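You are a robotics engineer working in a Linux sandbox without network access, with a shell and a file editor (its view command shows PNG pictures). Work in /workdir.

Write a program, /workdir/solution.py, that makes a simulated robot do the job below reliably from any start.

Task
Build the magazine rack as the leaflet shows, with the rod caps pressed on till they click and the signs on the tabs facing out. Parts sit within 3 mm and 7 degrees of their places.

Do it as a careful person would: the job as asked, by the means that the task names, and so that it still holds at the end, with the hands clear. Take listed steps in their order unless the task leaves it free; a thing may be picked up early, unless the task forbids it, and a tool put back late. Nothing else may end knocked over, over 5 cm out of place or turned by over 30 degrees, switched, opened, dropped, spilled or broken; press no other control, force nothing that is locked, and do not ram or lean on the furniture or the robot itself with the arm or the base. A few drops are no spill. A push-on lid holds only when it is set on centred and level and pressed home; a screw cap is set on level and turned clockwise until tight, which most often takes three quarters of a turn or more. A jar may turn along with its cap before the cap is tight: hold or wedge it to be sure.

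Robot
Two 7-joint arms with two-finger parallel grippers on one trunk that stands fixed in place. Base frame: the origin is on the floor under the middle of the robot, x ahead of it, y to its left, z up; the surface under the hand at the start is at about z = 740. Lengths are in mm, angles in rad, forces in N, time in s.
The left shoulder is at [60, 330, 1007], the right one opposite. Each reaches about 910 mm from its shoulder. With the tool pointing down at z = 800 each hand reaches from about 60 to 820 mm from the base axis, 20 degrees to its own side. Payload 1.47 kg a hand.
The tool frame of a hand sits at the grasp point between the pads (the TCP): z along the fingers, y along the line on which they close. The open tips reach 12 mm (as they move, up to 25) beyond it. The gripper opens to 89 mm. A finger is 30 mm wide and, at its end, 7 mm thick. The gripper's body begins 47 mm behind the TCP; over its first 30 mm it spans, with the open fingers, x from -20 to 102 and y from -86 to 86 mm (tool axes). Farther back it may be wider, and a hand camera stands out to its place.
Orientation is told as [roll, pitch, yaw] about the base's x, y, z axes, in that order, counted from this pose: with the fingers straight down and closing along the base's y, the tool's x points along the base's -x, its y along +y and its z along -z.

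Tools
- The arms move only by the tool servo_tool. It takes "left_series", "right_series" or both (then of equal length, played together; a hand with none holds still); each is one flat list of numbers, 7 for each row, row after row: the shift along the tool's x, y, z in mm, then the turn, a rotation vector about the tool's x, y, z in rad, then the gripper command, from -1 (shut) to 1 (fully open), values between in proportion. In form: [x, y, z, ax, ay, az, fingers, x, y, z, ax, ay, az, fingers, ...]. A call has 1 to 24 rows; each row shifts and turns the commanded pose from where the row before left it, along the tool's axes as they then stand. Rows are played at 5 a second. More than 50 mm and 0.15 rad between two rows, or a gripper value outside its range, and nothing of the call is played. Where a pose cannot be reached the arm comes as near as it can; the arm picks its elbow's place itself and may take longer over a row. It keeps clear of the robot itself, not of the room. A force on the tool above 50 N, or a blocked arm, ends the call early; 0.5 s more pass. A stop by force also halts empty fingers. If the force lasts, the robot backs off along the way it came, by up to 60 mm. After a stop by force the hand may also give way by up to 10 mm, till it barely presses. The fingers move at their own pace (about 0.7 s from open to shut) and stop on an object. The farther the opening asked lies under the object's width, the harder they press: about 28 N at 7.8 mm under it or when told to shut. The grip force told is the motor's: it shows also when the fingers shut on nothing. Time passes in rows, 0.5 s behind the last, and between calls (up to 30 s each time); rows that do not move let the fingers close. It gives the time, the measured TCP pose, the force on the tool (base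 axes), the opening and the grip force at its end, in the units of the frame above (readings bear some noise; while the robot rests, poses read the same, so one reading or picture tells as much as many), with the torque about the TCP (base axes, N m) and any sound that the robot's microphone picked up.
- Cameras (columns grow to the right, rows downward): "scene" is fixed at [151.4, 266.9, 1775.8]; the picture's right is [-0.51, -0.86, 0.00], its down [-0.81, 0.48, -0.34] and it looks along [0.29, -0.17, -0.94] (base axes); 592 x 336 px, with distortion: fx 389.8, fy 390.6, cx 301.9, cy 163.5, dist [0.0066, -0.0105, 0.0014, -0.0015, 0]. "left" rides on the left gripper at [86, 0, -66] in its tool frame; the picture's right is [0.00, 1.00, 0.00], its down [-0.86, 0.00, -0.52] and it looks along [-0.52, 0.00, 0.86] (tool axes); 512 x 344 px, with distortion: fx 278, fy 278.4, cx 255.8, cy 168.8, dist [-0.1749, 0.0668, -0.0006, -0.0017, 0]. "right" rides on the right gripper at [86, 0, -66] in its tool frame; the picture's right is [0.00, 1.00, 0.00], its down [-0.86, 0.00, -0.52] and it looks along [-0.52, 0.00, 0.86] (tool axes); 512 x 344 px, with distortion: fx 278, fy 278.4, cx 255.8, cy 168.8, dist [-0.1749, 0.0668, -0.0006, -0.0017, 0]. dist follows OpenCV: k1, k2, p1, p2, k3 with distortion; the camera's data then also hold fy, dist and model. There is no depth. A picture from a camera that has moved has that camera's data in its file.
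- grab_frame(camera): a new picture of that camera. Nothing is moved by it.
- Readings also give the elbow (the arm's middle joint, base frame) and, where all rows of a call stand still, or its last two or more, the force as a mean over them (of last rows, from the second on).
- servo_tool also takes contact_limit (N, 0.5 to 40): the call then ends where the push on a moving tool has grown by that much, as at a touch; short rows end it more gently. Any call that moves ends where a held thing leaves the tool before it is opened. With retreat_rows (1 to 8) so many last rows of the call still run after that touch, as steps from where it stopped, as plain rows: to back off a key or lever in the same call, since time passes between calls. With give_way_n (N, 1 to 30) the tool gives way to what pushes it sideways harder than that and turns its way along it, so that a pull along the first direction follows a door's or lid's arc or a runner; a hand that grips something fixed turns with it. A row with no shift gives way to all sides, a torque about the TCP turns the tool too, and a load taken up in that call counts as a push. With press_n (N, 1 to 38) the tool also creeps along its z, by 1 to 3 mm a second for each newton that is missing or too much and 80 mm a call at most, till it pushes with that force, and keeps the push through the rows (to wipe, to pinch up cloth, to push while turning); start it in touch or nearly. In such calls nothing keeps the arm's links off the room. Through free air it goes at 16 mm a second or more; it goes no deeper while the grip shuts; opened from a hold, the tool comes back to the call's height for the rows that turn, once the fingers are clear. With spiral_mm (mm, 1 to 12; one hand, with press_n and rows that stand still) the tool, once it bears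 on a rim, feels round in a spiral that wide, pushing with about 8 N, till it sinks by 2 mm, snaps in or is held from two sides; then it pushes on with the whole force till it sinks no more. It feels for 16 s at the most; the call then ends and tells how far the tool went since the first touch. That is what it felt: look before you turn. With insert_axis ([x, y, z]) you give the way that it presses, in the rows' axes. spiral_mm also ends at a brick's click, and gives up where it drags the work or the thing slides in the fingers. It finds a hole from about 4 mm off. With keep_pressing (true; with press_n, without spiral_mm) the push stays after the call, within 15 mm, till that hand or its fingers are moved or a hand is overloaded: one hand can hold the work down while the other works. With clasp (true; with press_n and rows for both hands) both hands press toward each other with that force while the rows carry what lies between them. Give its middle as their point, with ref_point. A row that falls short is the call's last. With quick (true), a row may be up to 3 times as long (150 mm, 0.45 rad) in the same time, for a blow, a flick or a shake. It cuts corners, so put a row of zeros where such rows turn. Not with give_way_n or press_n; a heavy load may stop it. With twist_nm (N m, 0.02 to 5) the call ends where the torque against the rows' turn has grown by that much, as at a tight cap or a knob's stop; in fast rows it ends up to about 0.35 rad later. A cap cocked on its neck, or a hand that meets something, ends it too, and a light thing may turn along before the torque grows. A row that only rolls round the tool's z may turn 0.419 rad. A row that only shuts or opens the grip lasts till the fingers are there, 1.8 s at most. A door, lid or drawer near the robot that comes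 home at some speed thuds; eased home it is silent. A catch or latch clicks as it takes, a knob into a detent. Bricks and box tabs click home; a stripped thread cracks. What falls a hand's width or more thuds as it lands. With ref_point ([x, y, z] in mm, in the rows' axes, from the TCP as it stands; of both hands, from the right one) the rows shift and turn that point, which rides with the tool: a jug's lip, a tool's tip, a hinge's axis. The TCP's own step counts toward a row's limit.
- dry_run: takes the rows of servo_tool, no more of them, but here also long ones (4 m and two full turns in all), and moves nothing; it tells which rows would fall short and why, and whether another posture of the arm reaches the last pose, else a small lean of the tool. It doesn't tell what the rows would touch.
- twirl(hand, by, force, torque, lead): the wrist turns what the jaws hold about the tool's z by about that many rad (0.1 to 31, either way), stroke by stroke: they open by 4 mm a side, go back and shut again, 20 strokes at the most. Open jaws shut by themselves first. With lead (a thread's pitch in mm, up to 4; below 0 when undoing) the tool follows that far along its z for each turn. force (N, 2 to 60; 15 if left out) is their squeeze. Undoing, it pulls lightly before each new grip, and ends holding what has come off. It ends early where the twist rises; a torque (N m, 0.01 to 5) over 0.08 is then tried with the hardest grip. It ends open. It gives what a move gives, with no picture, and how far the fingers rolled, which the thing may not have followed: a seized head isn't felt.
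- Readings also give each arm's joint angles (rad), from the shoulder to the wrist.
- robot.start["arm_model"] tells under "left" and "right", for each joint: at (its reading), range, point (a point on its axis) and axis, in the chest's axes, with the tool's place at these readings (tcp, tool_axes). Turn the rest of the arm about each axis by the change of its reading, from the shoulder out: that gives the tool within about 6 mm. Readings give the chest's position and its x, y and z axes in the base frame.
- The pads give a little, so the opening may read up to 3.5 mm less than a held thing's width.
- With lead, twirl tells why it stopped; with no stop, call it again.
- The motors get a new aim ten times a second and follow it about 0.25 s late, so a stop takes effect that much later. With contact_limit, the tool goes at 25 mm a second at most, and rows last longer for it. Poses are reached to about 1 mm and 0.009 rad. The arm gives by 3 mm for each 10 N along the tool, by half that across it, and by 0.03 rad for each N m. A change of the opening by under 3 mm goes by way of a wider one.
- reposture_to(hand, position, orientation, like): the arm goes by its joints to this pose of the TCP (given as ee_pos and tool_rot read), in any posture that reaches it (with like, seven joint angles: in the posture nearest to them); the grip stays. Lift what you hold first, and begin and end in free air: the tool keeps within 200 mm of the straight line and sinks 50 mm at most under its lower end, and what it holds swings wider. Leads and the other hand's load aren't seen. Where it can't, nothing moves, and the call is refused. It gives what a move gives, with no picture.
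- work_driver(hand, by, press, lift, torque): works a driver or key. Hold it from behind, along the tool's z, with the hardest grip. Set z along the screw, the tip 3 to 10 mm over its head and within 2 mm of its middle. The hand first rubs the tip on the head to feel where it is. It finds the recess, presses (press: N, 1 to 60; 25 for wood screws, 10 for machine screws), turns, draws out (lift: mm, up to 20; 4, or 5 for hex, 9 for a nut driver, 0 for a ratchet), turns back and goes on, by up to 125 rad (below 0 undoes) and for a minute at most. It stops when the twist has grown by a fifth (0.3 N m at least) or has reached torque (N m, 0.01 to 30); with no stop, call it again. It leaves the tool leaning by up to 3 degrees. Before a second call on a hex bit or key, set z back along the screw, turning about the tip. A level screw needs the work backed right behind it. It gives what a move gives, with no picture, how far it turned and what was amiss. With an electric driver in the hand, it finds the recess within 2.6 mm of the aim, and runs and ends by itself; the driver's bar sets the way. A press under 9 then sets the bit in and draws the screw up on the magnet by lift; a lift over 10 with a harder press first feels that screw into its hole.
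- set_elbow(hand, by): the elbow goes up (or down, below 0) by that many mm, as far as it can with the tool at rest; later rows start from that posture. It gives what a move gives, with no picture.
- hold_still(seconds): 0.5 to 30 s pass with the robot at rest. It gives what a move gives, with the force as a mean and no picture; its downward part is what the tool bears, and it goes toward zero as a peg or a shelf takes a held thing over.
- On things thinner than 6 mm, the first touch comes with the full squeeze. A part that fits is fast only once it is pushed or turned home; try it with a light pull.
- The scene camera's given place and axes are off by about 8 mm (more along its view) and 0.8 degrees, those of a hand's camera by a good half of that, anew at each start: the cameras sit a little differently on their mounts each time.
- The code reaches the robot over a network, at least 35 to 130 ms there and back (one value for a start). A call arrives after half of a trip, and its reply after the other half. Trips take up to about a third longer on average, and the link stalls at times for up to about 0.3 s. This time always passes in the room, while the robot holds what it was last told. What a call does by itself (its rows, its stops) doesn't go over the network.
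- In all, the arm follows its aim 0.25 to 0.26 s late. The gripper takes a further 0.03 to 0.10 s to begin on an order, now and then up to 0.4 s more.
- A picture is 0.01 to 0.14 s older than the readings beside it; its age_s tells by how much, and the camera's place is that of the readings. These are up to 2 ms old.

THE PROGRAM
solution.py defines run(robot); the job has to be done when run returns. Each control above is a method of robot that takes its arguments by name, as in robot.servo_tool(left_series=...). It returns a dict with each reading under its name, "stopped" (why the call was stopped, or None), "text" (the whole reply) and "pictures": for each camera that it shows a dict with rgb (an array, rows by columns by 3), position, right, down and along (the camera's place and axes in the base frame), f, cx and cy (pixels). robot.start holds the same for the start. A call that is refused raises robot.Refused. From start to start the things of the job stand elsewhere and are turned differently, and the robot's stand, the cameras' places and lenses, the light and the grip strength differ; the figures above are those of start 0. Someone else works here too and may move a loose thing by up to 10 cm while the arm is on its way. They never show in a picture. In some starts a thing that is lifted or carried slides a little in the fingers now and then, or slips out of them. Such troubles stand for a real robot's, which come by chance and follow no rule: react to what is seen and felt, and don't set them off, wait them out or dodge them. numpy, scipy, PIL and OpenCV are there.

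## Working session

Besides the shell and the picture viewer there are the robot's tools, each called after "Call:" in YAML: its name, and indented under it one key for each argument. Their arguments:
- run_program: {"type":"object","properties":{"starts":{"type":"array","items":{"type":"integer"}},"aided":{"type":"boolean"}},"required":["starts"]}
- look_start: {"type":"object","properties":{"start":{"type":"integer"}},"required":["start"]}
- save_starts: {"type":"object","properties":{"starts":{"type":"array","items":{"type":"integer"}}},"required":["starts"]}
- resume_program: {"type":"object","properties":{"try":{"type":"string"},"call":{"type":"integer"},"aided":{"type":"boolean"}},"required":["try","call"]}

Start 0 reads:
time_s: 0.0
left_ee_pos: [407.9, 219.2, 1023.7]
left_tool_rot: [0.0, -0.002, 0.0]
left_wrist_force: [0.2, 0.0, 0.6]
left_torque: [0.01, -0.01, -0.02]
left_finger_gap: 88.8
left_finger_force: 0.0
left_joint angles: [1.433, -0.674, -0.866, 2.227, -0.503, 1.414, -2.365]
left_elbow: [77.0, 489.1, 1257.8]
right_ee_pos: [383.8, -77.5, 1087.6]
right_tool_rot: [0.0, 0.0, 0.0]
right_wrist_force: [0.1, -0.2, -0.3]
right_torque: [-0.01, 0.01, -0.01]
right_finger_gap: 89.1
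right_finger_force: 0.1
right_joint angles: [0.761, -0.229, -0.086, 1.936, -0.019, 1.435, -2.461]
right_elbow: [51.4, -342.7, 1302.5]
chest position: [-0.1, -0.2, 1006.9]
chest axes: [[1.0, 0.0, 0.0], [0.0, 1.0, 0.0], [0.0, 0.0, 1.0]]
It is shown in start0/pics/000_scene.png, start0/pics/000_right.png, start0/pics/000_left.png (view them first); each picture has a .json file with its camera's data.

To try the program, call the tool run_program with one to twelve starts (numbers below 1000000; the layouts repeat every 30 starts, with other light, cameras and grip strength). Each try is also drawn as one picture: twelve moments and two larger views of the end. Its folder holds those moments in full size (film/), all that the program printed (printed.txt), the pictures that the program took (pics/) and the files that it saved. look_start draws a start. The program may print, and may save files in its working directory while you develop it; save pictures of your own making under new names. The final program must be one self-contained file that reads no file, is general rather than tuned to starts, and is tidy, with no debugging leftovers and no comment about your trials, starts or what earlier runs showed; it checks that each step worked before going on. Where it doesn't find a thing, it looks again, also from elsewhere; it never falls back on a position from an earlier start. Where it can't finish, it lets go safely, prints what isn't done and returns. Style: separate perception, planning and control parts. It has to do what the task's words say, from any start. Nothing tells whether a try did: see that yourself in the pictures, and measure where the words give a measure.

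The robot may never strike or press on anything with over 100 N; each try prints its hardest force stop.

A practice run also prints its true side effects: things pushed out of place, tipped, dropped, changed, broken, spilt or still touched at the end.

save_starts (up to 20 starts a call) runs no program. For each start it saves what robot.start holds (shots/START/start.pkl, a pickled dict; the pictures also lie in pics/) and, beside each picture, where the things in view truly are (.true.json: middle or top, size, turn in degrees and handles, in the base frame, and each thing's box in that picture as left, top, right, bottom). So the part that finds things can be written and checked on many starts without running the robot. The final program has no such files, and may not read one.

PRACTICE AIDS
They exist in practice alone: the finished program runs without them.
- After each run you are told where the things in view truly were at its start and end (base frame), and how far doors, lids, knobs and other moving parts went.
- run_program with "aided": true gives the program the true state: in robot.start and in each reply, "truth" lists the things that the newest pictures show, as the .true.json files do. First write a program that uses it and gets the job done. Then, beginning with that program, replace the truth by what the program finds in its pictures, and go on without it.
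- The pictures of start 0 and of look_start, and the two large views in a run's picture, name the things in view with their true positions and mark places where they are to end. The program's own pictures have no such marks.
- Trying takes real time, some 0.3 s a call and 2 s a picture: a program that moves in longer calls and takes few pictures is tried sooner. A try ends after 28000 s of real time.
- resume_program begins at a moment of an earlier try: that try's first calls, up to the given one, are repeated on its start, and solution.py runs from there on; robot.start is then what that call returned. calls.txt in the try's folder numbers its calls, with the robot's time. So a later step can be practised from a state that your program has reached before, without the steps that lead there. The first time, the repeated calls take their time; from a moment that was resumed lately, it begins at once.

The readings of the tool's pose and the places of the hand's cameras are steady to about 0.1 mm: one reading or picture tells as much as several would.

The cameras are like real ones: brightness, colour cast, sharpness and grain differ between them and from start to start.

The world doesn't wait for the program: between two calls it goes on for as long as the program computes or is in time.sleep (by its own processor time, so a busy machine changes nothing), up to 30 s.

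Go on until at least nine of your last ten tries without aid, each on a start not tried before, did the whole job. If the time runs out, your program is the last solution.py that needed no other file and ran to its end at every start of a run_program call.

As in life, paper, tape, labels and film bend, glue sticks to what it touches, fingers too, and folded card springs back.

```bash
cd /workdir; ls -laR . | head -50; cat start0/pics/*.json; nproc; free -g
```

```text
.:
total 16
drwxr-xr-x  4 agent agent 4096 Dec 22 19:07 .
drwxr-xr-x 22 root  root  4096 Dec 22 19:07 ..
drwxr-xr-x  2 agent agent 4096 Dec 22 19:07 pics
drwxr-xr-x  3 agent agent 4096 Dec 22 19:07 start0

./pics:
total 8
drwxr-xr-x 2 agent agent 4096 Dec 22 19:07 .
drwxr-xr-x 4 agent agent 4096 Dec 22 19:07 ..

./start0:
total 12
drwxr-xr-x 3 agent agent 4096 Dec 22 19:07 .
drwxr-xr-x 4 agent agent 4096 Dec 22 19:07 ..
drwxr-xr-x 2 agent agent 4096 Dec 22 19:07 pics

./start0/pics:
total 752
drwxr-xr-x 2 agent agent   4096 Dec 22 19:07 .
drwxr-xr-x 3 agent agent   4096 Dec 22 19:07 ..
-rw-r--r-- 1 agent agent    273 Jan  1  1970 000_left.json
-rw-r--r-- 1 agent agent 228835 Jan  1  1970 000_left.png
-rw-r--r-- 1 agent agent    272 Jan  1  1970 000_right.json
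-rw-r--r-- 1 agent agent 223762 Jan  1  1970 000_right.png
-rw-r--r-- 1 agent agent    274 Jan  1  1970 000_scene.json
-rw-r--r-- 1 agent agent 293259 Jan  1  1970 000_scene.png
{"position": [320.3, 219.5, 1090.4], "right": [-0.0004, 1.0, 0.0001], "down": [0.8555, 0.0003, 0.5178], "along": [0.5178, 0.0003, -0.8555], "f": 278.0, "cx": 255.8, "cy": 168.8, "fy": 278.4, "dist": [-0.1749, 0.0668, -0.0006, -0.0017, 0], "model": "radial", "age_s": 0.037}{"position": [296.8, -78.7, 1152.8], "right": [0.0001, 1.0, -0.0001], "down": [0.8562, -0.0, 0.5167], "along": [0.5167, -0.0002, -0.8562], "f": 278.0, "cx": 255.8, "cy": 168.8, "fy": 278.4, "dist": [-0.1749, 0.0668, -0.0006, -0.0017, 0], "model": "radial", "age_s": 0.049}{"position": [151.4, 266.9, 1775.8], "right": [-0.5122, -0.8589, 0.0], "down": [-0.8091, 0.4825, -0.3353], "along": [0.288, -0.1718, -0.9421], "f": 389.8, "cx": 301.9, "cy": 163.5, "fy": 390.6, "dist": [0.0066, -0.0105, 0.0014, -0.0015, 0], "model": "radial", "age_s": 0.08}2
               total        used        free      shared  buff/cache   available
Mem:               3           0           3           0           0           3
Swap:              0           0           0
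```

View /workdir/start0/pics/000_scene.png

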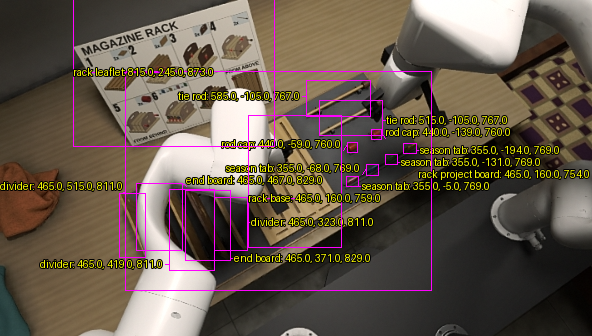

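View /workdir/start0/pics/000_right.png

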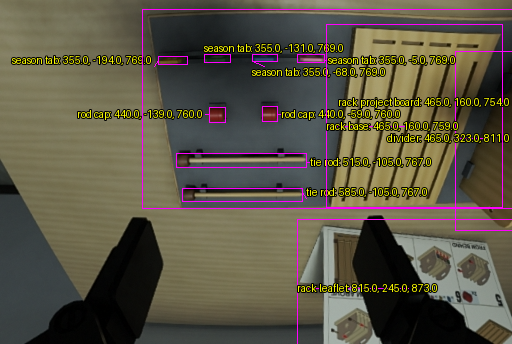

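View /workdir/start0/pics/000_left.png

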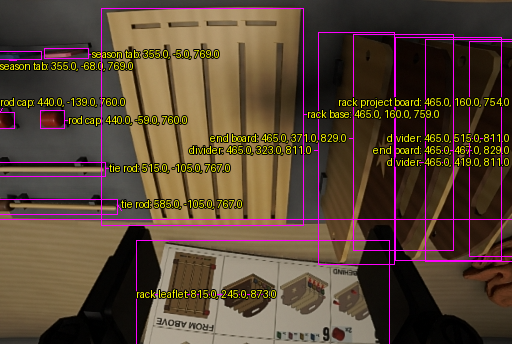

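Call:
save_starts:
  starts: [0,1,2,3,4,5,6,7,8,9,10,11,12,13,14,15,16,17,18,19]

```text
shots/0: start.pkl, pics/000_scene.true.json, pics/000_right.true.json, pics/000_left.true.json
shots/1: start.pkl, pics/000_scene.true.json, pics/000_right.true.json, pics/000_left.true.json
shots/2: start.pkl, pics/000_scene.true.json, pics/000_right.true.json, pics/000_left.true.json
shots/3: start.pkl, pics/000_scene.true.json, pics/000_right.true.json, pics/000_left.true.json
shots/4: start.pkl, pics/000_scene.true.json, pics/000_right.true.json, pics/000_left.true.json
shots/5: start.pkl, pics/000_scene.true.json, pics/000_right.true.json, pics/000_left.true.json
shots/6: start.pkl, pics/000_scene.true.json, pics/000_right.true.json, pics/000_left.true.json
shots/7: start.pkl, pics/000_scene.true.json, pics/000_right.true.json, pics/000_left.true.json
shots/8: start.pkl, pics/000_scene.true.json, pics/000_right.true.json, pics/000_left.true.json
shots/9: start.pkl, pics/000_scene.true.json, pics/000_right.true.json, pics/000_left.true.json
shots/10: start.pkl, pics/000_scene.true.json, pics/000_right.true.json, pics/000_left.true.json
shots/11: start.pkl, pics/000_scene.true.json, pics/000_right.true.json, pics/000_left.true.json
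shots/12: start.pkl, pics/000_scene.true.json, pics/000_right.true.json, pics/000_left.true.json
shots/13: start.pkl, pics/000_scene.true.json, pics/000_right.true.json, pics/000_left.true.json
shots/14: start.pkl, pics/000_scene.true.json, pics/000_right.true.json, pics/000_left.true.json
shots/15: start.pkl, pics/000_scene.true.json, pics/000_right.true.json, pics/000_left.true.json
shots/16: start.pkl, pics/000_scene.true.json, pics/000_right.true.json, pics/000_left.true.json
shots/17: start.pkl, pics/000_scene.true.json, pics/000_right.true.json, pics/000_left.true.json
shots/18: start.pkl, pics/000_scene.true.json, pics/000_right.true.json, pics/000_left.true.json
shots/19: start.pkl, pics/000_scene.true.json, pics/000_right.true.json, pics/000_left.true.json
```

Call:
look_start:
  start: 1

```text
time_s: 0.0
left_ee_pos: [474.5, 440.1, 1041.4]
left_tool_rot: [0.0, 0.0, 0.0]
left_wrist_force: [-0.8, -1.3, 0.3]
left_torque: [-0.02, 0.02, -0.02]
left_finger_gap: 88.9
left_finger_force: 0.1
left_joint angles: [-1.442, -0.367, 1.016, 2.0, 0.318, 1.353, 2.615]
left_elbow: [92.2, 246.4, 1288.2]
right_ee_pos: [507.7, -80.5, 1047.1]
right_tool_rot: [0.0, 0.0, 0.0]
right_wrist_force: [0.7, -0.5, -0.9]
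right_torque: [0.01, -0.02, 0.0]
right_finger_gap: 88.8
right_finger_force: 0.0
right_joint angles: [0.143, 0.122, 0.391, 1.676, -0.047, 1.354, -2.599]
right_elbow: [139.1, -296.7, 1289.0]
chest position: [0.1, 0.0, 1007.0]
chest axes: [[1.0, 0.0004, 0.0], [-0.0004, 1.0, 0.0], [0.0, 0.0, 1.0]]
pictures: runs/002_start1/pics/000_scene.png, runs/002_start1/pics/000_right.png, runs/002_start1/pics/000_left.png
```

```bash
cd /workdir; ls -R shots/0; cat shots/0/pics/000_scene.true.json; echo; cat shots/0/pics/000_left.true.json | head -c 1500; python3 -c "
import pickle
d=pickle.load(open('shots/0/start.pkl','rb'))
for k,v in d.items():
    if k=='pictures':
        for c,p in v.items(): print(c,{a:(b if a!='rgb' else b.shape) for a,b in p.items()})
    else: print(k,v)
"; python3 -V; pip list 2>/dev/null
```

```text
shots/0:
pics
start.pkl

shots/0/pics:
000_left.json
000_left.png
000_left.true.json
000_right.json
000_right.png
000_right.true.json
000_scene.json
000_scene.png
000_scene.true.json
{"time_s": 0.0, "things": [{"name": "end board", "centre": [465.0, 467.0, 829.0], "size": [6.0, 250.0, 160.0], "yaw": -90.0, "tilt": 0, "foot_top_z": [749.0, 909.0], "box": [136, 183, 182, 250]}, {"name": "divider", "centre": [465.0, 515.0, 811.0], "size": [6.0, 250.0, 125.0], "yaw": -90.0, "tilt": 0, "foot_top_z": [749.0, 874.0], "box": [119, 193, 145, 257]}, {"name": "divider", "centre": [465.0, 419.0, 811.0], "size": [6.0, 250.0, 125.0], "yaw": -90.0, "tilt": 0, "foot_top_z": [749.0, 874.0], "box": [169, 189, 214, 270]}, {"name": "divider", "centre": [465.0, 323.0, 811.0], "size": [6.0, 250.0, 125.0], "yaw": -90.0, "tilt": 0, "foot_top_z": [749.0, 874.0], "box": [214, 197, 247, 250]}, {"name": "end board", "centre": [465.0, 371.0, 829.0], "size": [6.0, 250.0, 160.0], "yaw": -90.0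, "tilt": 0, "foot_top_z": [749.0, 909.0], "box": [185, 190, 230, 260]}, {"name": "tie rod", "centre": [515.0, -105.0, 767.0], "size": [22.0, 22.0, 210.0], "yaw": 0.0, "tilt": 90, "foot_top_z": [754.0, 780.0], "box": [319, 100, 382, 135]}, {"name": "tie rod", "centre": [585.0, -105.0, 767.0], "size": [22.0, 22.0, 210.0], "yaw": 0.0, "tilt": 90, "foot_top_z": [754.0, 780.0], "box": [306, 80, 370, 116]}, {"name": "season tab", "centre": [355.0, -131.0, 769.0], "size": [32.0, 4.0, 40.0], "yaw": -90.0, "tilt": 0, "foot_top_z": [749.0, 789.0], "box": [385, 154, 397, 164]}, {"name": "season tab", "centre": [355.0, -5.0, 769.0], "size": [32.0, 4.0, 40.0], "yaw": -90.0, "tilt": 0, "foot_top_z": [749.0, 789.0], "box": [346, 176, 358, 186]}, {"name": "season tab", "centre": [355.0, -194.0, 769.0], "size": [32.0, 4.0, 40.0], "yaw": -90.0, "tilt": 0, "foot_top_z": [749.0, 789.0], "box": [403, 143, 416, 153]}, {"name": "season tab", "centre": [355.0, -68.0, 769.0], "size": [32.0, 4.0, 40.0], "yaw": -90.0, "tilt": 0, "foot_top_z": [749.0, 789.0], "box": [366, 164, 378, 175]}, {"name": "rod cap", "centre": [440.0, -59.0, 760.0], "size": [22.0, 22.0, 22.0], "yaw": -90.0, "tilt": 90, "foot_top_z": [749.0, 771.0], "box": [347, 142, 357, 152]}, {"name": "rod cap", "centre": [440.0, -139.0, 760.0], "size": [22.0, 22.0, 22.0], "yaw": -90.0, "tilt": 90, "foot_top_z": [749.0, 771.0], "box": [371, 129, 381, 139]}, {"name": "rack base", "centre": [465.0, 160.0, 759.0], "size": [210.0, 300.0, 20.0], "yaw": -90.0, "tilt": 0, "foot_top_z": [749.0, 769.0], "box": [248, 115, 341, 247]}, {"name": "rack project board", "centre": [465.0, 160.0, 754.0], "size": [780.0, 340.0, 28.0], "yaw": -90.0, "tilt": 0, "foot_top_z": [740.0, 768.0], "box": [125, 71, 431, 290]}, {"name": "rack leaflet", "centre": [815.0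, 245.0, 873.0], "size": [420.0, 193.0, 265.0], "yaw": -100.0, "tilt": 0, "foot_top_z": [740.0, 1005.0], "box": [73, -3, 274, 146]}]}
{"time_s": 0.0, "things": [{"name": "end board", "centre": [465.0, 467.0, 829.0], "size": [6.0, 250.0, 160.0], "yaw": -90.0, "tilt": 0, "foot_top_z": [749.0, 909.0], "box": [425, 39, 518, 261]}, {"name": "divider", "centre": [465.0, 515.0, 811.0], "size": [6.0, 250.0, 125.0], "yaw": -90.0, "tilt": 0, "foot_top_z": [749.0, 874.0], "box": [469, 41, 518, 256]}, {"name": "divider", "centre": [465.0, 419.0, 811.0], "size": [6.0, 250.0, 125.0], "yaw": -90.0, "tilt": 0, "foot_top_z": [749.0, 874.0], "box": [395, 37, 501, 260]}, {"name": "divider", "centre": [465.0, 323.0, 811.0], "size": [6.0, 250.0, 125.0], "yaw": -90.0, "tilt": 0, "foot_top_z": [749.0, 874.0], "box": [318, 32, 394, 264]}, {"name": "end board", "centre": [465.0, 371.0, 829.0], "size": [6.0, 250.0, 160.0], "yaw": -90.0, "tilt": 0, "foot_top_z": [749.0, 909.0], "box": [353, 34, 453, 250]}, {"name": "tie rod", "centre": [515.0, -105.0, 767.0], "size": [22.0, 22.0, 210.0], "yaw": 0.0, "tilt": 90, "foot_top_z": [754.0, 780.0], "box": [-10, 162, 105, 176]}, {"name": "tie rod", "centre": [585.0, -105.0, 767.0], "size": [22.0, 22.0, 210.0], "yaw": 0.0, "tilt": 90, "foot_top_z": [754.0, 780.0], "box": [-5, 199, 117, 214]}, {"name": "season tab", "centre": [355.0, -131.0, 769.0], "size": [32.0, 4.0, 40.0], "yaw": -90.0, "tilt": 0, "foot_top_z": [749.0, 789.0]}, {"name": "season tab", "centre": [355.0, -5.0, 769.0], "size": [32.0, 4.0, 40.0], "yaw": -90.0, "tilt": 0, "foot_top_z": [749.0, 789.0], "box": [44, 48, 88, 58]}, {"nstopped None
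text time_s: 0.0
left_ee_pos: [407.9, 219.2, 1023.7]
left_tool_rot: [0.0, -0.002, 0.0]
left_wrist_force: [0.2, 0.0, 0.6]
left_torque: [0.01, -0.01, -0.02]
left_finger_gap: 88.8
left_finger_force: 0.0
left_joint angles: [1.433, -0.674, -0.866, 2.227, -0.503, 1.414, -2.365]
left_elbow: [77.0, 489.1, 1257.8]
right_ee_pos: [383.8, -77.5, 1087.6]
right_tool_rot: [0.0, 0.0, 0.0]
right_wrist_force: [0.1, -0.2, -0.3]
right_torque: [-0.01, 0.01, -0.01]
right_finger_gap: 89.1
right_finger_force: 0.1
right_joint angles: [0.761, -0.229, -0.086, 1.936, -0.019, 1.435, -2.461]
right_elbow: [51.4, -342.7, 1302.5]
chest position: [-0.1, -0.2, 1006.9]
chest axes: [[1.0, 0.0, 0.0], [0.0, 1.0, 0.0], [0.0, 0.0, 1.0]]
time_s 0.0
left_ee_pos [407.9, 219.2, 1023.7]
left_tool_rot [0.0, -0.002, 0.0]
left_wrist_force [0.2, 0.0, 0.6]
left_torque [0.01, -0.01, -0.02]
left_finger_gap 88.8
left_finger_force 0.0
left_joint angles [1.433, -0.674, -0.866, 2.227, -0.503, 1.414, -2.365]
left_elbow [77.0, 489.1, 1257.8]
right_ee_pos [383.8, -77.5, 1087.6]
right_tool_rot [0.0, 0.0, 0.0]
right_wrist_force [0.1, -0.2, -0.3]
right_torque [-0.01, 0.01, -0.01]
right_finger_gap 89.1
right_finger_force 0.1
right_joint angles [0.761, -0.229, -0.086, 1.936, -0.019, 1.435, -2.461]
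right_elbow [51.4, -342.7, 1302.5]
chest position [-0.1, -0.2, 1006.9]
chest axes [[1.0, 0.0, 0.0], [0.0, 1.0, 0.0], [0.0, 0.0, 1.0]]
scene {'position': array([ 151.4,  266.9, 1775.8]), 'right': array([-0.5122, -0.8589,  0.    ]), 'down': array([-0.8091,  0.4825, -0.3353]), 'along': array([ 0.288 , -0.1718, -0.9421]), 'f': 389.8, 'cx': 301.9, 'cy': 163.5, 'fy': 390.6, 'dist': array([ 0.0066, -0.0105,  0.0014, -0.0015,  0.    ]), 'model': 'radial', 'age_s': 0.08, 'rgb': (336, 592, 3)}
right {'position': array([ 296.8,  -78.7, 1152.8]), 'right': array([ 1.e-04,  1.e+00, -1.e-04]), 'down': array([ 0.8562, -0.    ,  0.5167]), 'along': array([ 5.167e-01, -2.000e-04, -8.562e-01]), 'f': 278.0, 'cx': 255.8, 'cy': 168.8, 'fy': 278.4, 'dist': array([-0.1749,  0.0668, -0.0006, -0.0017,  0.    ]), 'model': 'radial', 'age_s': 0.049, 'rgb': (344, 512, 3)}
left {'position': array([ 320.3,  219.5, 1090.4]), 'right': array([-4.e-04,  1.e+00,  1.e-04]), 'down': array([8.555e-01, 3.000e-04, 5.178e-01]), 'along': array([ 5.178e-01,  3.000e-04, -8.555e-01]), 'f': 278.0, 'cx': 255.8, 'cy': 168.8, 'fy': 278.4, 'dist': array([-0.1749,  0.0668, -0.0006, -0.0017,  0.    ]), 'model': 'radial', 'age_s': 0.037, 'rgb': (344, 512, 3)}
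arm_model {'left': {'at': [1.43344, -0.67405, -0.86568, 2.22739, -0.503, 1.41319, -2.36422], 'range': [[-3.05433, 3.05433], [-2.02458, 2.05949], [-3.05433, 3.05433], [-0.05236, 3.15905], [-3.05433, 3.05433], [-1.65806, 3.10669], [-3.05433, 3.05433]], 'point': [[60.0, 330.0, 0.0], [60.0, 330.0, 0.0], [35.0, 511.2, 228.9], [78.2, 490.3, 250.2], [353.3, 272.4, 263.7], [353.3, 272.4, 263.7], [407.6, 219.2, 166.7]], 'axis': [[0.0, 0.0, -1.0], [0.9906, 0.1369, 0.0], [0.0854, -0.6183, -0.7813], [0.5606, 0.6781, -0.4753], [-0.7046, 0.6921, 0.1564], [0.7009, 0.7133, 0.0009], [-0.001, -0.0003, 1.0]], 'slides': [False, False, False, False, False, False, False], 'tcp': [407.7, 219.2, 16.9], 'tool_axes': [[-1.0, -0.0007, -0.001], [-0.0007, 1.0, 0.0003], [0.001, 0.0003, -1.0]]}, 'right': {'at': [0.76114, -0.22951, -0.08622, 1.93574, -0.01972, 1.43449, -2.46179], 'range': [[-3.05433, 3.05433], [-2.02458, 2.05949], [-3.05433, 3.05433], [-0.05236, 3.15905], [-3.05433, 3.05433], [-1.65806, 3.10669], [-3.05433, 3.05433]], 'point': [[60.0, -330.0, 0.0], [60.0, -330.0, 0.0], [11.7, -376.0, 285.3], [51.7, -344.1, 297.2], [324.7, -125.3, 327.5], [324.7, -125.3, 327.5], [383.8, -77.5, 230.5]], 'axis': [[0.0, 0.0, 1.0], [-0.6898, 0.724, 0.0], [-0.1647, -0.1569, 0.9738], [-0.6265, 0.7791, 0.0196], [0.7704, 0.6229, -0.1358], [-0.6288, 0.7776, 0.0], [0.0, 0.0, -1.0]], 'slides': [False, False, False, False, False, False, False], 'tcp': [383.8, -77.5, 80.7], 'tool_axes': [[-1.0, -0.0001, 0.0], [-0.0001, 1.0, 0.0], [0.0, 0.0, -1.0]]}}
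Python 3.13.15
```

View /workdir/runs/002_start1/pics/000_scene.png

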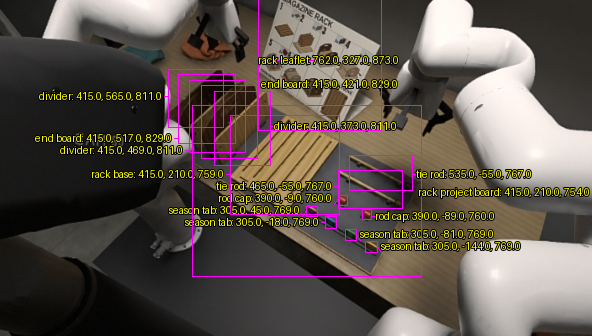

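```bash
cd /workdir; cat > survey.py <<'E'
import pickle,json,numpy as np,glob,sys
from PIL import Image
for s in sorted(int(x.split('/')[-1]) for x in glob.glob('shots/*')):
    d=pickle.load(open(f'shots/{s}/start.pkl','rb'))
    th={}
    for c in ['scene','left','right']:
        for t in json.load(open(f'shots/{s}/pics/000_{c}.true.json'))['things']:
            th[(t['name'],tuple(t['centre']))]=t
    th=list(th.values())
    pb=[t for t in th if t['name']=='rack project board'][0]
    print(s,'PB',pb['centre'],pb['yaw'],pb['size'],'L',d['left_ee_pos'],'R',d['right_ee_pos'],'cam',d['pictures']['scene']['position'],d['pictures']['scene']['f'],d['pictures']['scene']['rgb'].shape,d['pictures']['left']['f'],d['pictures']['left']['rgb'].shape)
    a=np.radians(pb['yaw']+90);R=np.array([[np.cos(a),np.sin(a)],[-np.sin(a),np.cos(a)]])
    o=[]
    for t in sorted(th,key=lambda t:(t['name'])):
        if t is pb: continue
        r=R@(np.array(t['centre'][:2])-pb['centre'][:2])
        o.append(f"{t['name'].split()[-1][:3]}({r[0]:.0f},{r[1]:.0f},{t['centre'][2]-pb['centre'][2]:.0f};{t['yaw']-pb['yaw']:.0f})")
    print('   ',' '.join(o))
E
python3 survey.py; python3 -c "import cv2,scipy,numpy;print(cv2.__version__,scipy.__version__,numpy.__version__)"; python3 -c "import matplotlib" ; python3 -c "import mujoco"
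```

```text
0 PB [465.0, 160.0, 754.0] -90.0 [780.0, 340.0, 28.0] L [407.9, 219.2, 1023.7] R [383.8, -77.5, 1087.6] cam [ 151.4  266.9 1775.8] 389.8 (336, 592, 3) 278.0 (344, 512, 3)
    div(0,355,57;0) div(0,259,57;0) div(0,163,57;0) boa(0,307,75;0) boa(0,211,75;0) bas(0,0,5;0) lea(350,85,119;-10) cap(-25,-219,6;0) cap(-25,-299,6;0) tab(-110,-291,15;0) tab(-110,-165,15;0) tab(-110,-354,15;0) tab(-110,-228,15;0) rod(50,-265,13;90) rod(120,-265,13;90)
1 PB [415.0, 210.0, 754.0] -90.0 [780.0, 340.0, 28.0] L [474.5, 440.1, 1041.4] R [507.7, -80.5, 1047.1] cam [ -53.4 -154.3 1619.8] 330.8 (336, 592, 3) 278.0 (344, 512, 3)
    div(0,355,57;0) div(0,259,57;0) div(0,163,57;0) boa(0,307,75;0) boa(0,211,75;0) bas(0,0,5;0) lea(347,117,119;-11) cap(-25,-219,6;0) cap(-25,-299,6;0) tab(-110,-291,15;0) tab(-110,-165,15;0) tab(-110,-354,15;0) tab(-110,-228,15;0) rod(50,-265,13;90) rod(120,-265,13;90)
2 PB [465.0, 110.0, 754.0] -90.0 [780.0, 340.0, 28.0] L [420.4, 193.5, 1011.4] R [363.4, -146.0, 1083.1] cam [ -71.4  744.9 1375.6] 454.3 (336, 592, 3) 278.0 (344, 512, 3)
    div(0,355,57;0) div(0,259,57;0) div(0,163,57;0) boa(0,307,75;0) boa(0,211,75;0) bas(0,0,5;0) lea(327,-42,119;3) cap(-25,-219,6;0) cap(-25,-299,6;0) tab(-110,-291,15;0) tab(-110,-165,15;0) tab(-110,-354,15;0) tab(-110,-228,15;0) rod(51,-265,13;90) rod(121,-265,13;90)
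3 PB [465.0, 60.0, 754.0] -90.0 [780.0, 340.0, 28.0] L [435.8, 156.2, 1003.8] R [398.2, -235.7, 1053.9] cam [  61.4  694.4 1457.1] 456.1 (336, 592, 3) 278.0 (344, 512, 3)
    div(0,355,57;0) div(0,259,57;0) div(0,163,57;0) boa(0,307,75;0) boa(0,211,75;0) bas(0,0,5;0) lea(319,127,119;-3) cap(-25,-219,6;0) cap(-25,-299,6;0) tab(-110,-291,15;0) tab(-110,-165,15;0) tab(-110,-354,15;0) tab(-110,-228,15;0) rod(51,-265,13;90) rod(121,-265,13;90)
4 PB [465.0, 10.0, 754.0] -90.0 [780.0, 340.0, 28.0] L [380.4, 93.6, 1067.4] R [377.2, -267.6, 1067.3] cam [ 293.3  675.2 1515.8] 358.5 (336, 592, 3) 278.0 (344, 512, 3)
    div(0,355,57;0) div(0,259,57;0) div(0,163,57;0) boa(0,307,75;0) boa(0,211,75;0) bas(0,0,5;0) cap(-25,-219,6;0) cap(-25,-299,6;0) tab(-110,-291,15;0) tab(-110,-165,15;0) tab(-110,-354,15;0) tab(-110,-228,15;0) rod(51,-265,13;90) rod(121,-265,13;90)
5 PB [465.0, 60.0, 754.0] -90.0 [780.0, 340.0, 28.0] L [364.9, 142.4, 1085.8] R [412.1, -210.5, 1023.0] cam [ 119.9  726.  1498.1] 456.1 (336, 592, 3) 278.0 (344, 512, 3)
    div(0,355,57;0) div(0,259,57;0) div(0,163,57;0) boa(0,307,75;0) boa(0,211,75;0) bas(0,0,5;0) cap(-25,-219,6;0) cap(-25,-299,6;0) tab(-110,-291,15;0) tab(-110,-165,15;0) tab(-110,-354,15;0) tab(-110,-228,15;0) rod(51,-265,13;90) rod(121,-265,13;90)
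6 PB [415.0, 160.0, 754.0] -90.0 [780.0, 340.0, 28.0] L [424.3, 324.4, 1055.7] R [455.6, -81.4, 1007.7] cam [ 133.2  262.7 1782.1] 392.0 (336, 592, 3) 278.0 (344, 512, 3)
    div(0,355,57;0) div(0,259,57;0) div(0,163,57;0) boa(0,307,75;0) boa(0,211,75;0) bas(0,0,5;0) lea(342,-47,119;-11) cap(-25,-219,6;0) cap(-25,-299,6;0) tab(-110,-291,15;0) tab(-110,-165,15;0) tab(-110,-354,15;0) tab(-110,-228,15;0) rod(51,-265,13;90) rod(121,-265,13;90)
7 PB [415.0, 60.0, 754.0] -90.0 [780.0, 340.0, 28.0] L [438.6, 147.7, 1018.0] R [353.3, -168.5, 1100.6] cam [ 178.7 -699.7 1396.1] 364.2 (336, 592, 3) 278.0 (344, 512, 3)
    div(0,355,57;0) div(0,259,57;0) div(0,163,57;0) boa(0,307,75;0) boa(0,211,75;0) bas(0,0,5;0) lea(329,87,119;0) cap(-25,-219,6;0) cap(-25,-299,6;0) tab(-110,-291,15;0) tab(-110,-165,15;0) tab(-110,-354,15;0) tab(-110,-228,15;0) rod(51,-265,13;90) rod(121,-265,13;90)
8 PB [465.0, 60.0, 754.0] -90.0 [780.0, 340.0, 28.0] L [375.9, 109.3, 1090.7] R [413.9, -207.2, 1086.6] cam [  53.6  751.2 1417.8] 456.1 (336, 592, 3) 278.0 (344, 512, 3)
    div(0,355,57;0) div(0,259,57;0) div(0,163,57;0) boa(0,307,75;0) boa(0,211,75;0) bas(0,0,5;0) cap(-25,-219,6;0) cap(-25,-299,6;0) tab(-110,-291,15;0) tab(-110,-165,15;0) tab(-110,-354,15;0) tab(-110,-228,15;0) rod(51,-265,13;90) rod(121,-265,13;90)
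9 PB [465.0, 60.0, 754.0] -90.0 [780.0, 340.0, 28.0] L [365.2, 141.6, 1086.9] R [399.5, -233.3, 1065.2] cam [ 123.8  109.7 1781.3] 424.0 (336, 592, 3) 278.0 (344, 512, 3)
    div(0,355,57;0) div(0,259,57;0) div(0,163,57;0) boa(0,307,75;0) boa(0,211,75;0) bas(0,0,5;0) cap(-25,-219,6;0) cap(-25,-299,6;0) tab(-110,-291,15;0) tab(-110,-165,15;0) tab(-110,-354,15;0) tab(-110,-228,15;0) rod(51,-265,13;90) rod(121,-265,13;90)
10 PB [515.0, 60.0, 754.0] -90.0 [780.0, 340.0, 28.0] L [436.4, 154.5, 1066.0] R [428.1, -175.6, 1007.2] cam [ 304.4  206.2 1818.6] 311.3 (336, 592, 3) 278.0 (344, 512, 3)
    div(0,355,57;0) div(0,259,57;0) div(0,163,57;0) boa(0,307,75;0) boa(0,211,75;0) bas(0,0,5;0) cap(-25,-219,6;0) cap(-25,-299,6;0) tab(-110,-291,15;0) tab(-110,-165,15;0) tab(-110,-354,15;0) tab(-110,-228,15;0) rod(51,-265,13;90) rod(121,-265,13;90)
11 PB [465.0, 160.0, 754.0] -90.0 [780.0, 340.0, 28.0] L [364.6, 284.9, 1100.5] R [439.3, -145.4, 1022.6] cam [-164.2 -264.  1930.7] 456.1 (336, 592, 3) 278.0 (344, 512, 3)
    div(0,355,57;0) div(0,259,57;0) div(0,163,57;0) boa(0,307,75;0) boa(0,211,75;0) bas(0,0,5;0) cap(-25,-219,6;0) cap(-25,-299,6;0) tab(-110,-291,15;0) tab(-110,-165,15;0) tab(-110,-354,15;0) tab(-110,-228,15;0) rod(51,-265,13;90) rod(121,-265,13;90)
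12 PB [465.0, 10.0, 754.0] -90.0 [780.0, 340.0, 28.0] L [455.8, 80.0, 1016.5] R [394.8, -241.5, 1100.8] cam [ 312.2  625.4 1577.9] 341.0 (336, 592, 3) 278.0 (344, 512, 3)
    div(0,355,57;0) div(0,259,57;0) div(0,163,57;0) boa(0,307,75;0) boa(0,211,75;0) bas(0,0,5;0) lea(355,-24,119;-7) cap(-25,-219,6;0) cap(-25,-299,6;0) tab(-110,-291,15;0) tab(-110,-165,15;0) tab(-110,-354,15;0) tab(-110,-228,15;0) rod(51,-265,13;90) rod(121,-265,13;90)
13 PB [415.0, 160.0, 754.0] -90.0 [780.0, 340.0, 28.0] L [389.5, 250.2, 1050.5] R [378.8, -99.7, 1068.1] cam [ -43.7 1032.4 2263.3] 456.1 (336, 592, 3) 278.0 (344, 512, 3)
    div(0,355,57;0) div(0,259,57;0) div(0,163,57;0) boa(0,307,75;0) boa(0,211,75;0) bas(0,0,5;0) lea(317,-29,119;-4) cap(-25,-219,6;0) cap(-25,-299,6;0) tab(-110,-291,15;0) tab(-110,-165,15;0) tab(-110,-354,15;0) tab(-110,-228,15;0) rod(51,-265,13;90) rod(121,-265,13;90)
14 PB [415.0, 110.0, 754.0] -90.0 [780.0, 340.0, 28.0] L [418.8, 196.7, 1069.1] R [437.7, -151.1, 1051.6] cam [-240.4 -211.6 1941.9] 456.1 (336, 592, 3) 278.0 (344, 512, 3)
    div(0,355,57;0) div(0,259,57;0) div(0,163,57;0) boa(0,307,75;0) boa(0,211,75;0) bas(0,0,5;0) lea(363,18,119;-18) cap(-25,-219,6;0) cap(-25,-299,6;0) tab(-110,-291,15;0) tab(-110,-165,15;0) tab(-110,-354,15;0) tab(-110,-228,15;0) rod(51,-265,13;90) rod(121,-265,13;90)
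15 PB [465.0, 60.0, 754.0] -90.0 [780.0, 340.0, 28.0] L [445.6, 124.3, 1007.4] R [427.7, -176.8, 1031.0] cam [-160.6 -296.1 1469.8] 393.7 (336, 592, 3) 278.0 (344, 512, 3)
    div(0,355,57;0) div(0,259,57;0) div(0,163,57;0) boa(0,307,75;0) boa(0,211,75;0) bas(0,0,5;0) lea(355,92,119;-16) cap(-25,-219,6;0) cap(-25,-299,6;0) tab(-110,-291,15;0) tab(-110,-165,15;0) tab(-110,-354,15;0) tab(-110,-228,15;0) rod(51,-265,13;90) rod(121,-265,13;90)
16 PB [415.0, 110.0, 754.0] -90.0 [780.0, 340.0, 28.0] L [400.9, 230.9, 1032.1] R [370.3, -127.6, 1074.3] cam [ 337.5 -712.8 1420.3] 416.6 (336, 592, 3) 278.0 (344, 512, 3)
    div(0,355,57;0) div(0,259,57;0) div(0,163,57;0) boa(0,307,75;0) boa(0,211,75;0) bas(0,0,5;0) lea(367,38,119;9) cap(-25,-219,6;0) cap(-25,-299,6;0) tab(-110,-291,15;0) tab(-110,-165,15;0) tab(-110,-354,15;0) tab(-110,-228,15;0) rod(51,-265,13;90) rod(121,-265,13;90)
17 PB [415.0, 110.0, 754.0] -90.0 [780.0, 340.0, 28.0] L [474.8, 208.8, 990.7] R [449.5, -110.1, 1043.9] cam [ 111.3  -82.  1755.4] 293.7 (336, 592, 3) 278.0 (344, 512, 3)
    div(0,355,57;0) div(0,259,57;0) div(0,163,57;0) boa(0,307,75;0) boa(0,211,75;0) bas(0,0,5;0) lea(346,-25,119;-13) cap(-25,-219,6;0) cap(-25,-299,6;0) tab(-110,-291,15;0) tab(-110,-165,15;0) tab(-110,-354,15;0) tab(-110,-228,15;0) rod(50,-265,13;90) rod(120,-265,13;90)
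18 PB [415.0, 110.0, 754.0] -90.0 [780.0, 340.0, 28.0] L [407.1, 220.5, 1083.8] R [448.5, -114.5, 993.2] cam [ 190.2  -25.3 1848.7] 395.2 (336, 592, 3) 278.0 (344, 512, 3)
    div(0,355,57;0) div(0,259,57;0) div(0,163,57;0) boa(0,307,75;0) boa(0,211,75;0) bas(0,0,5;0) lea(343,61,119;12) cap(-25,-219,6;0) cap(-25,-299,6;0) tab(-110,-291,15;0) tab(-110,-165,15;0) tab(-110,-354,15;0) tab(-110,-228,15;0) rod(50,-265,13;90) rod(120,-265,13;90)
19 PB [415.0, 160.0, 754.0] -90.0 [780.0, 340.0, 28.0] L [384.0, 258.4, 1100.7] R [454.5, -87.4, 1002.4] cam [ 180.1  827.8 1534.9] 416.5 (336, 592, 3) 278.0 (344, 512, 3)
    div(0,355,57;0) div(0,259,57;0) div(0,163,57;0) boa(0,307,75;0) boa(0,211,75;0) bas(0,0,5;0) cap(-25,-219,6;0) cap(-25,-299,6;0) tab(-110,-291,15;0) tab(-110,-165,15;0) tab(-110,-354,15;0) tab(-110,-228,15;0) rod(51,-265,13;90) rod(121,-265,13;90)
4.12.0 1.16.1 2.3.5Traceback (most recent call last):
  File "<string>", line 1, in <module>
    import matplotlib
ModuleNotFoundError: No module named 'matplotlib'
```

Call:
save_starts:
  starts: [20,21,22,23,24,25,26,27,28,29]

```text
shots/20: start.pkl, pics/000_scene.true.json, pics/000_right.true.json, pics/000_left.true.json
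shots/21: start.pkl, pics/000_scene.true.json, pics/000_right.true.json, pics/000_left.true.json
shots/22: start.pkl, pics/000_scene.true.json, pics/000_right.true.json, pics/000_left.true.json
shots/23: start.pkl, pics/000_scene.true.json, pics/000_right.true.json, pics/000_left.true.json
shots/24: start.pkl, pics/000_scene.true.json, pics/000_right.true.json, pics/000_left.true.json
shots/25: start.pkl, pics/000_scene.true.json, pics/000_right.true.json, pics/000_left.true.json
shots/26: start.pkl, pics/000_scene.true.json, pics/000_right.true.json, pics/000_left.true.json
shots/27: start.pkl, pics/000_scene.true.json, pics/000_right.true.json, pics/000_left.true.json
shots/28: start.pkl, pics/000_scene.true.json, pics/000_right.true.json, pics/000_left.true.json
shots/29: start.pkl, pics/000_scene.true.json, pics/000_right.true.json, pics/000_left.true.json
```

```bash
cd /workdir; python3 survey.py | tail -20; python3 - <<'E'
from PIL import Image
import numpy as np,pickle
for k,(a,b) in enumerate([(0,6),(6,12)]):
    W=Image.new('RGB',(592+1024,344*(b-a)))
    for i,s in enumerate(range(a,b)):
        d=pickle.load(open(f'shots/{s}/start.pkl','rb'))['pictures']
        W.paste(Image.fromarray(d['scene']['rgb']),(0,344*i))
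        W.paste(Image.fromarray(d['right']['rgb']),(592,344*i))
        W.paste(Image.fromarray(d['left']['rgb']),(592+512,344*i))
    W.save(f'/tmp/m{k}.png')
E
```

```text
20 PB [515.0, 160.0, 754.0] -90.0 [780.0, 340.0, 28.0] L [410.0, 214.7, 1037.1] R [457.6, -68.3, 1035.3] cam [ 370.5 -978.4 1583.8] 456.1 (336, 592, 3) 278.0 (344, 512, 3)
    div(0,355,57;0) div(0,259,57;0) div(0,163,57;0) boa(0,307,75;0) boa(0,211,75;0) bas(0,0,5;0) cap(-25,-219,6;0) cap(-25,-299,6;0) tab(-110,-291,15;0) tab(-110,-165,15;0) tab(-110,-354,15;0) tab(-110,-228,15;0) rod(51,-265,13;90) rod(121,-265,13;90)
21 PB [415.0, 110.0, 754.0] -90.0 [780.0, 340.0, 28.0] L [392.8, 244.6, 1056.1] R [448.1, -115.7, 1031.3] cam [-226.2  396.9 1586.9] 456.1 (336, 592, 3) 278.0 (344, 512, 3)
    div(0,355,57;0) div(0,259,57;0) div(0,163,57;0) boa(0,307,75;0) boa(0,211,75;0) bas(0,0,5;0) lea(362,-28,119;18) cap(-25,-219,6;0) cap(-25,-299,6;0) tab(-110,-291,15;0) tab(-110,-165,15;0) tab(-110,-354,15;0) tab(-110,-228,15;0) rod(50,-265,13;90) rod(120,-265,13;90)
22 PB [415.0, 110.0, 754.0] -90.0 [780.0, 340.0, 28.0] L [412.0, 211.0, 1076.4] R [435.0, -158.9, 1063.6] cam [ 142.7  752.5 1537.1] 417.7 (336, 592, 3) 278.0 (344, 512, 3)
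    div(0,355,57;0) div(0,259,57;0) div(0,163,57;0) boa(0,307,75;0) boa(0,211,75;0) bas(0,0,5;0) lea(322,94,119;3) cap(-25,-219,6;0) cap(-25,-299,6;0) tab(-110,-291,15;0) tab(-110,-165,15;0) tab(-110,-354,15;0) tab(-110,-228,15;0) rod(51,-265,13;90) rod(121,-265,13;90)
23 PB [465.0, 10.0, 754.0] -90.0 [780.0, 340.0, 28.0] L [438.8, 147.5, 1013.1] R [494.4, -327.4, 996.4] cam [ -35.4 -380.1 1592.5] 377.4 (336, 592, 3) 278.0 (344, 512, 3)
    div(0,355,57;0) div(0,259,57;0) div(0,163,57;0) boa(0,307,75;0) boa(0,211,75;0) bas(0,0,5;0) lea(322,10,119;-9) cap(-25,-219,6;0) cap(-25,-299,6;0) tab(-110,-291,15;0) tab(-110,-165,15;0) tab(-110,-354,15;0) tab(-110,-228,15;0) rod(51,-265,13;90) rod(121,-265,13;90)
24 PB [415.0, 110.0, 754.0] -90.0 [780.0, 340.0, 28.0] L [465.7, 265.5, 991.5] R [373.6, -117.0, 1078.6] cam [ -52.6 -203.1 2084.2] 429.9 (336, 592, 3) 278.0 (344, 512, 3)
    div(0,355,57;0) div(0,259,57;0) div(0,163,57;0) boa(0,307,75;0) boa(0,211,75;0) bas(0,0,5;0) lea(322,62,119;2) cap(-25,-219,6;0) cap(-25,-299,6;0) tab(-110,-291,15;0) tab(-110,-165,15;0) tab(-110,-354,15;0) tab(-110,-228,15;0) rod(51,-265,13;90) rod(121,-265,13;90)
25 PB [415.0, 110.0, 754.0] -90.0 [780.0, 340.0, 28.0] L [458.9, 230.5, 1013.6] R [426.8, -179.1, 1026.6] cam [  11.8  821.9 1363.7] 444.6 (336, 592, 3) 278.0 (344, 512, 3)
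    div(0,355,57;0) div(0,259,57;0) div(0,163,57;0) boa(0,307,75;0) boa(0,211,75;0) bas(0,0,5;0) lea(345,0,119;0) cap(-25,-219,6;0) cap(-25,-299,6;0) tab(-110,-291,15;0) tab(-110,-165,15;0) tab(-110,-354,15;0) tab(-110,-228,15;0) rod(51,-265,13;90) rod(121,-265,13;90)
26 PB [415.0, 110.0, 754.0] -90.0 [780.0, 340.0, 28.0] L [391.5, 246.9, 1078.2] R [437.1, -153.3, 1023.0] cam [  15.4   83.8 1760.7] 378.6 (336, 592, 3) 278.0 (344, 512, 3)
    div(0,355,57;0) div(0,259,57;0) div(0,163,57;0) boa(0,307,75;0) boa(0,211,75;0) bas(0,0,5;0) cap(-25,-219,6;0) cap(-25,-299,6;0) tab(-110,-291,15;0) tab(-110,-165,15;0) tab(-110,-354,15;0) tab(-110,-228,15;0) rod(51,-265,13;90) rod(121,-265,13;90)
27 PB [515.0, 160.0, 754.0] -90.0 [780.0, 340.0, 28.0] L [307.9, 644.7, 1009.0] R [380.4, -93.2, 1075.0] cam [ 350.7  747.7 1700. ] 363.5 (336, 592, 3) 278.0 (344, 512, 3)
    div(0,355,57;0) div(0,259,57;0) div(0,163,57;0) boa(0,307,75;0) boa(0,211,75;0) bas(0,0,5;0) cap(-25,-219,6;0) cap(-25,-299,6;0) tab(-110,-291,15;0) tab(-110,-165,15;0) tab(-110,-354,15;0) tab(-110,-228,15;0) rod(50,-265,13;90) rod(120,-265,13;90)
28 PB [465.0, 60.0, 754.0] -90.0 [780.0, 340.0, 28.0] L [437.0, 152.5, 1014.4] R [495.8, -282.0, 1017.7] cam [ 342.3 -895.8 1847.9] 456.1 (336, 592, 3) 278.0 (344, 512, 3)
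    div(0,355,57;0) div(0,259,57;0) div(0,163,57;0) boa(0,307,75;0) boa(0,211,75;0) bas(0,0,5;0) lea(360,42,119;16) cap(-25,-219,6;0) cap(-25,-299,6;0) tab(-110,-291,15;0) tab(-110,-165,15;0) tab(-110,-354,15;0) tab(-110,-228,15;0) rod(51,-265,13;90) rod(121,-265,13;90)
29 PB [465.0, 210.0, 754.0] -90.0 [780.0, 340.0, 28.0] L [377.7, 267.6, 1062.4] R [458.5, -63.8, 1015.6] cam [-158.2  728.1 1949.7] 456.1 (336, 592, 3) 278.0 (344, 512, 3)
    div(0,355,57;0) div(0,259,57;0) div(0,163,57;0) boa(0,307,75;0) boa(0,211,75;0) bas(0,0,5;0) cap(-25,-219,6;0) cap(-25,-299,6;0) tab(-110,-291,15;0) tab(-110,-165,15;0) tab(-110,-354,15;0) tab(-110,-228,15;0) rod(50,-265,13;90) rod(120,-265,13;90)
```

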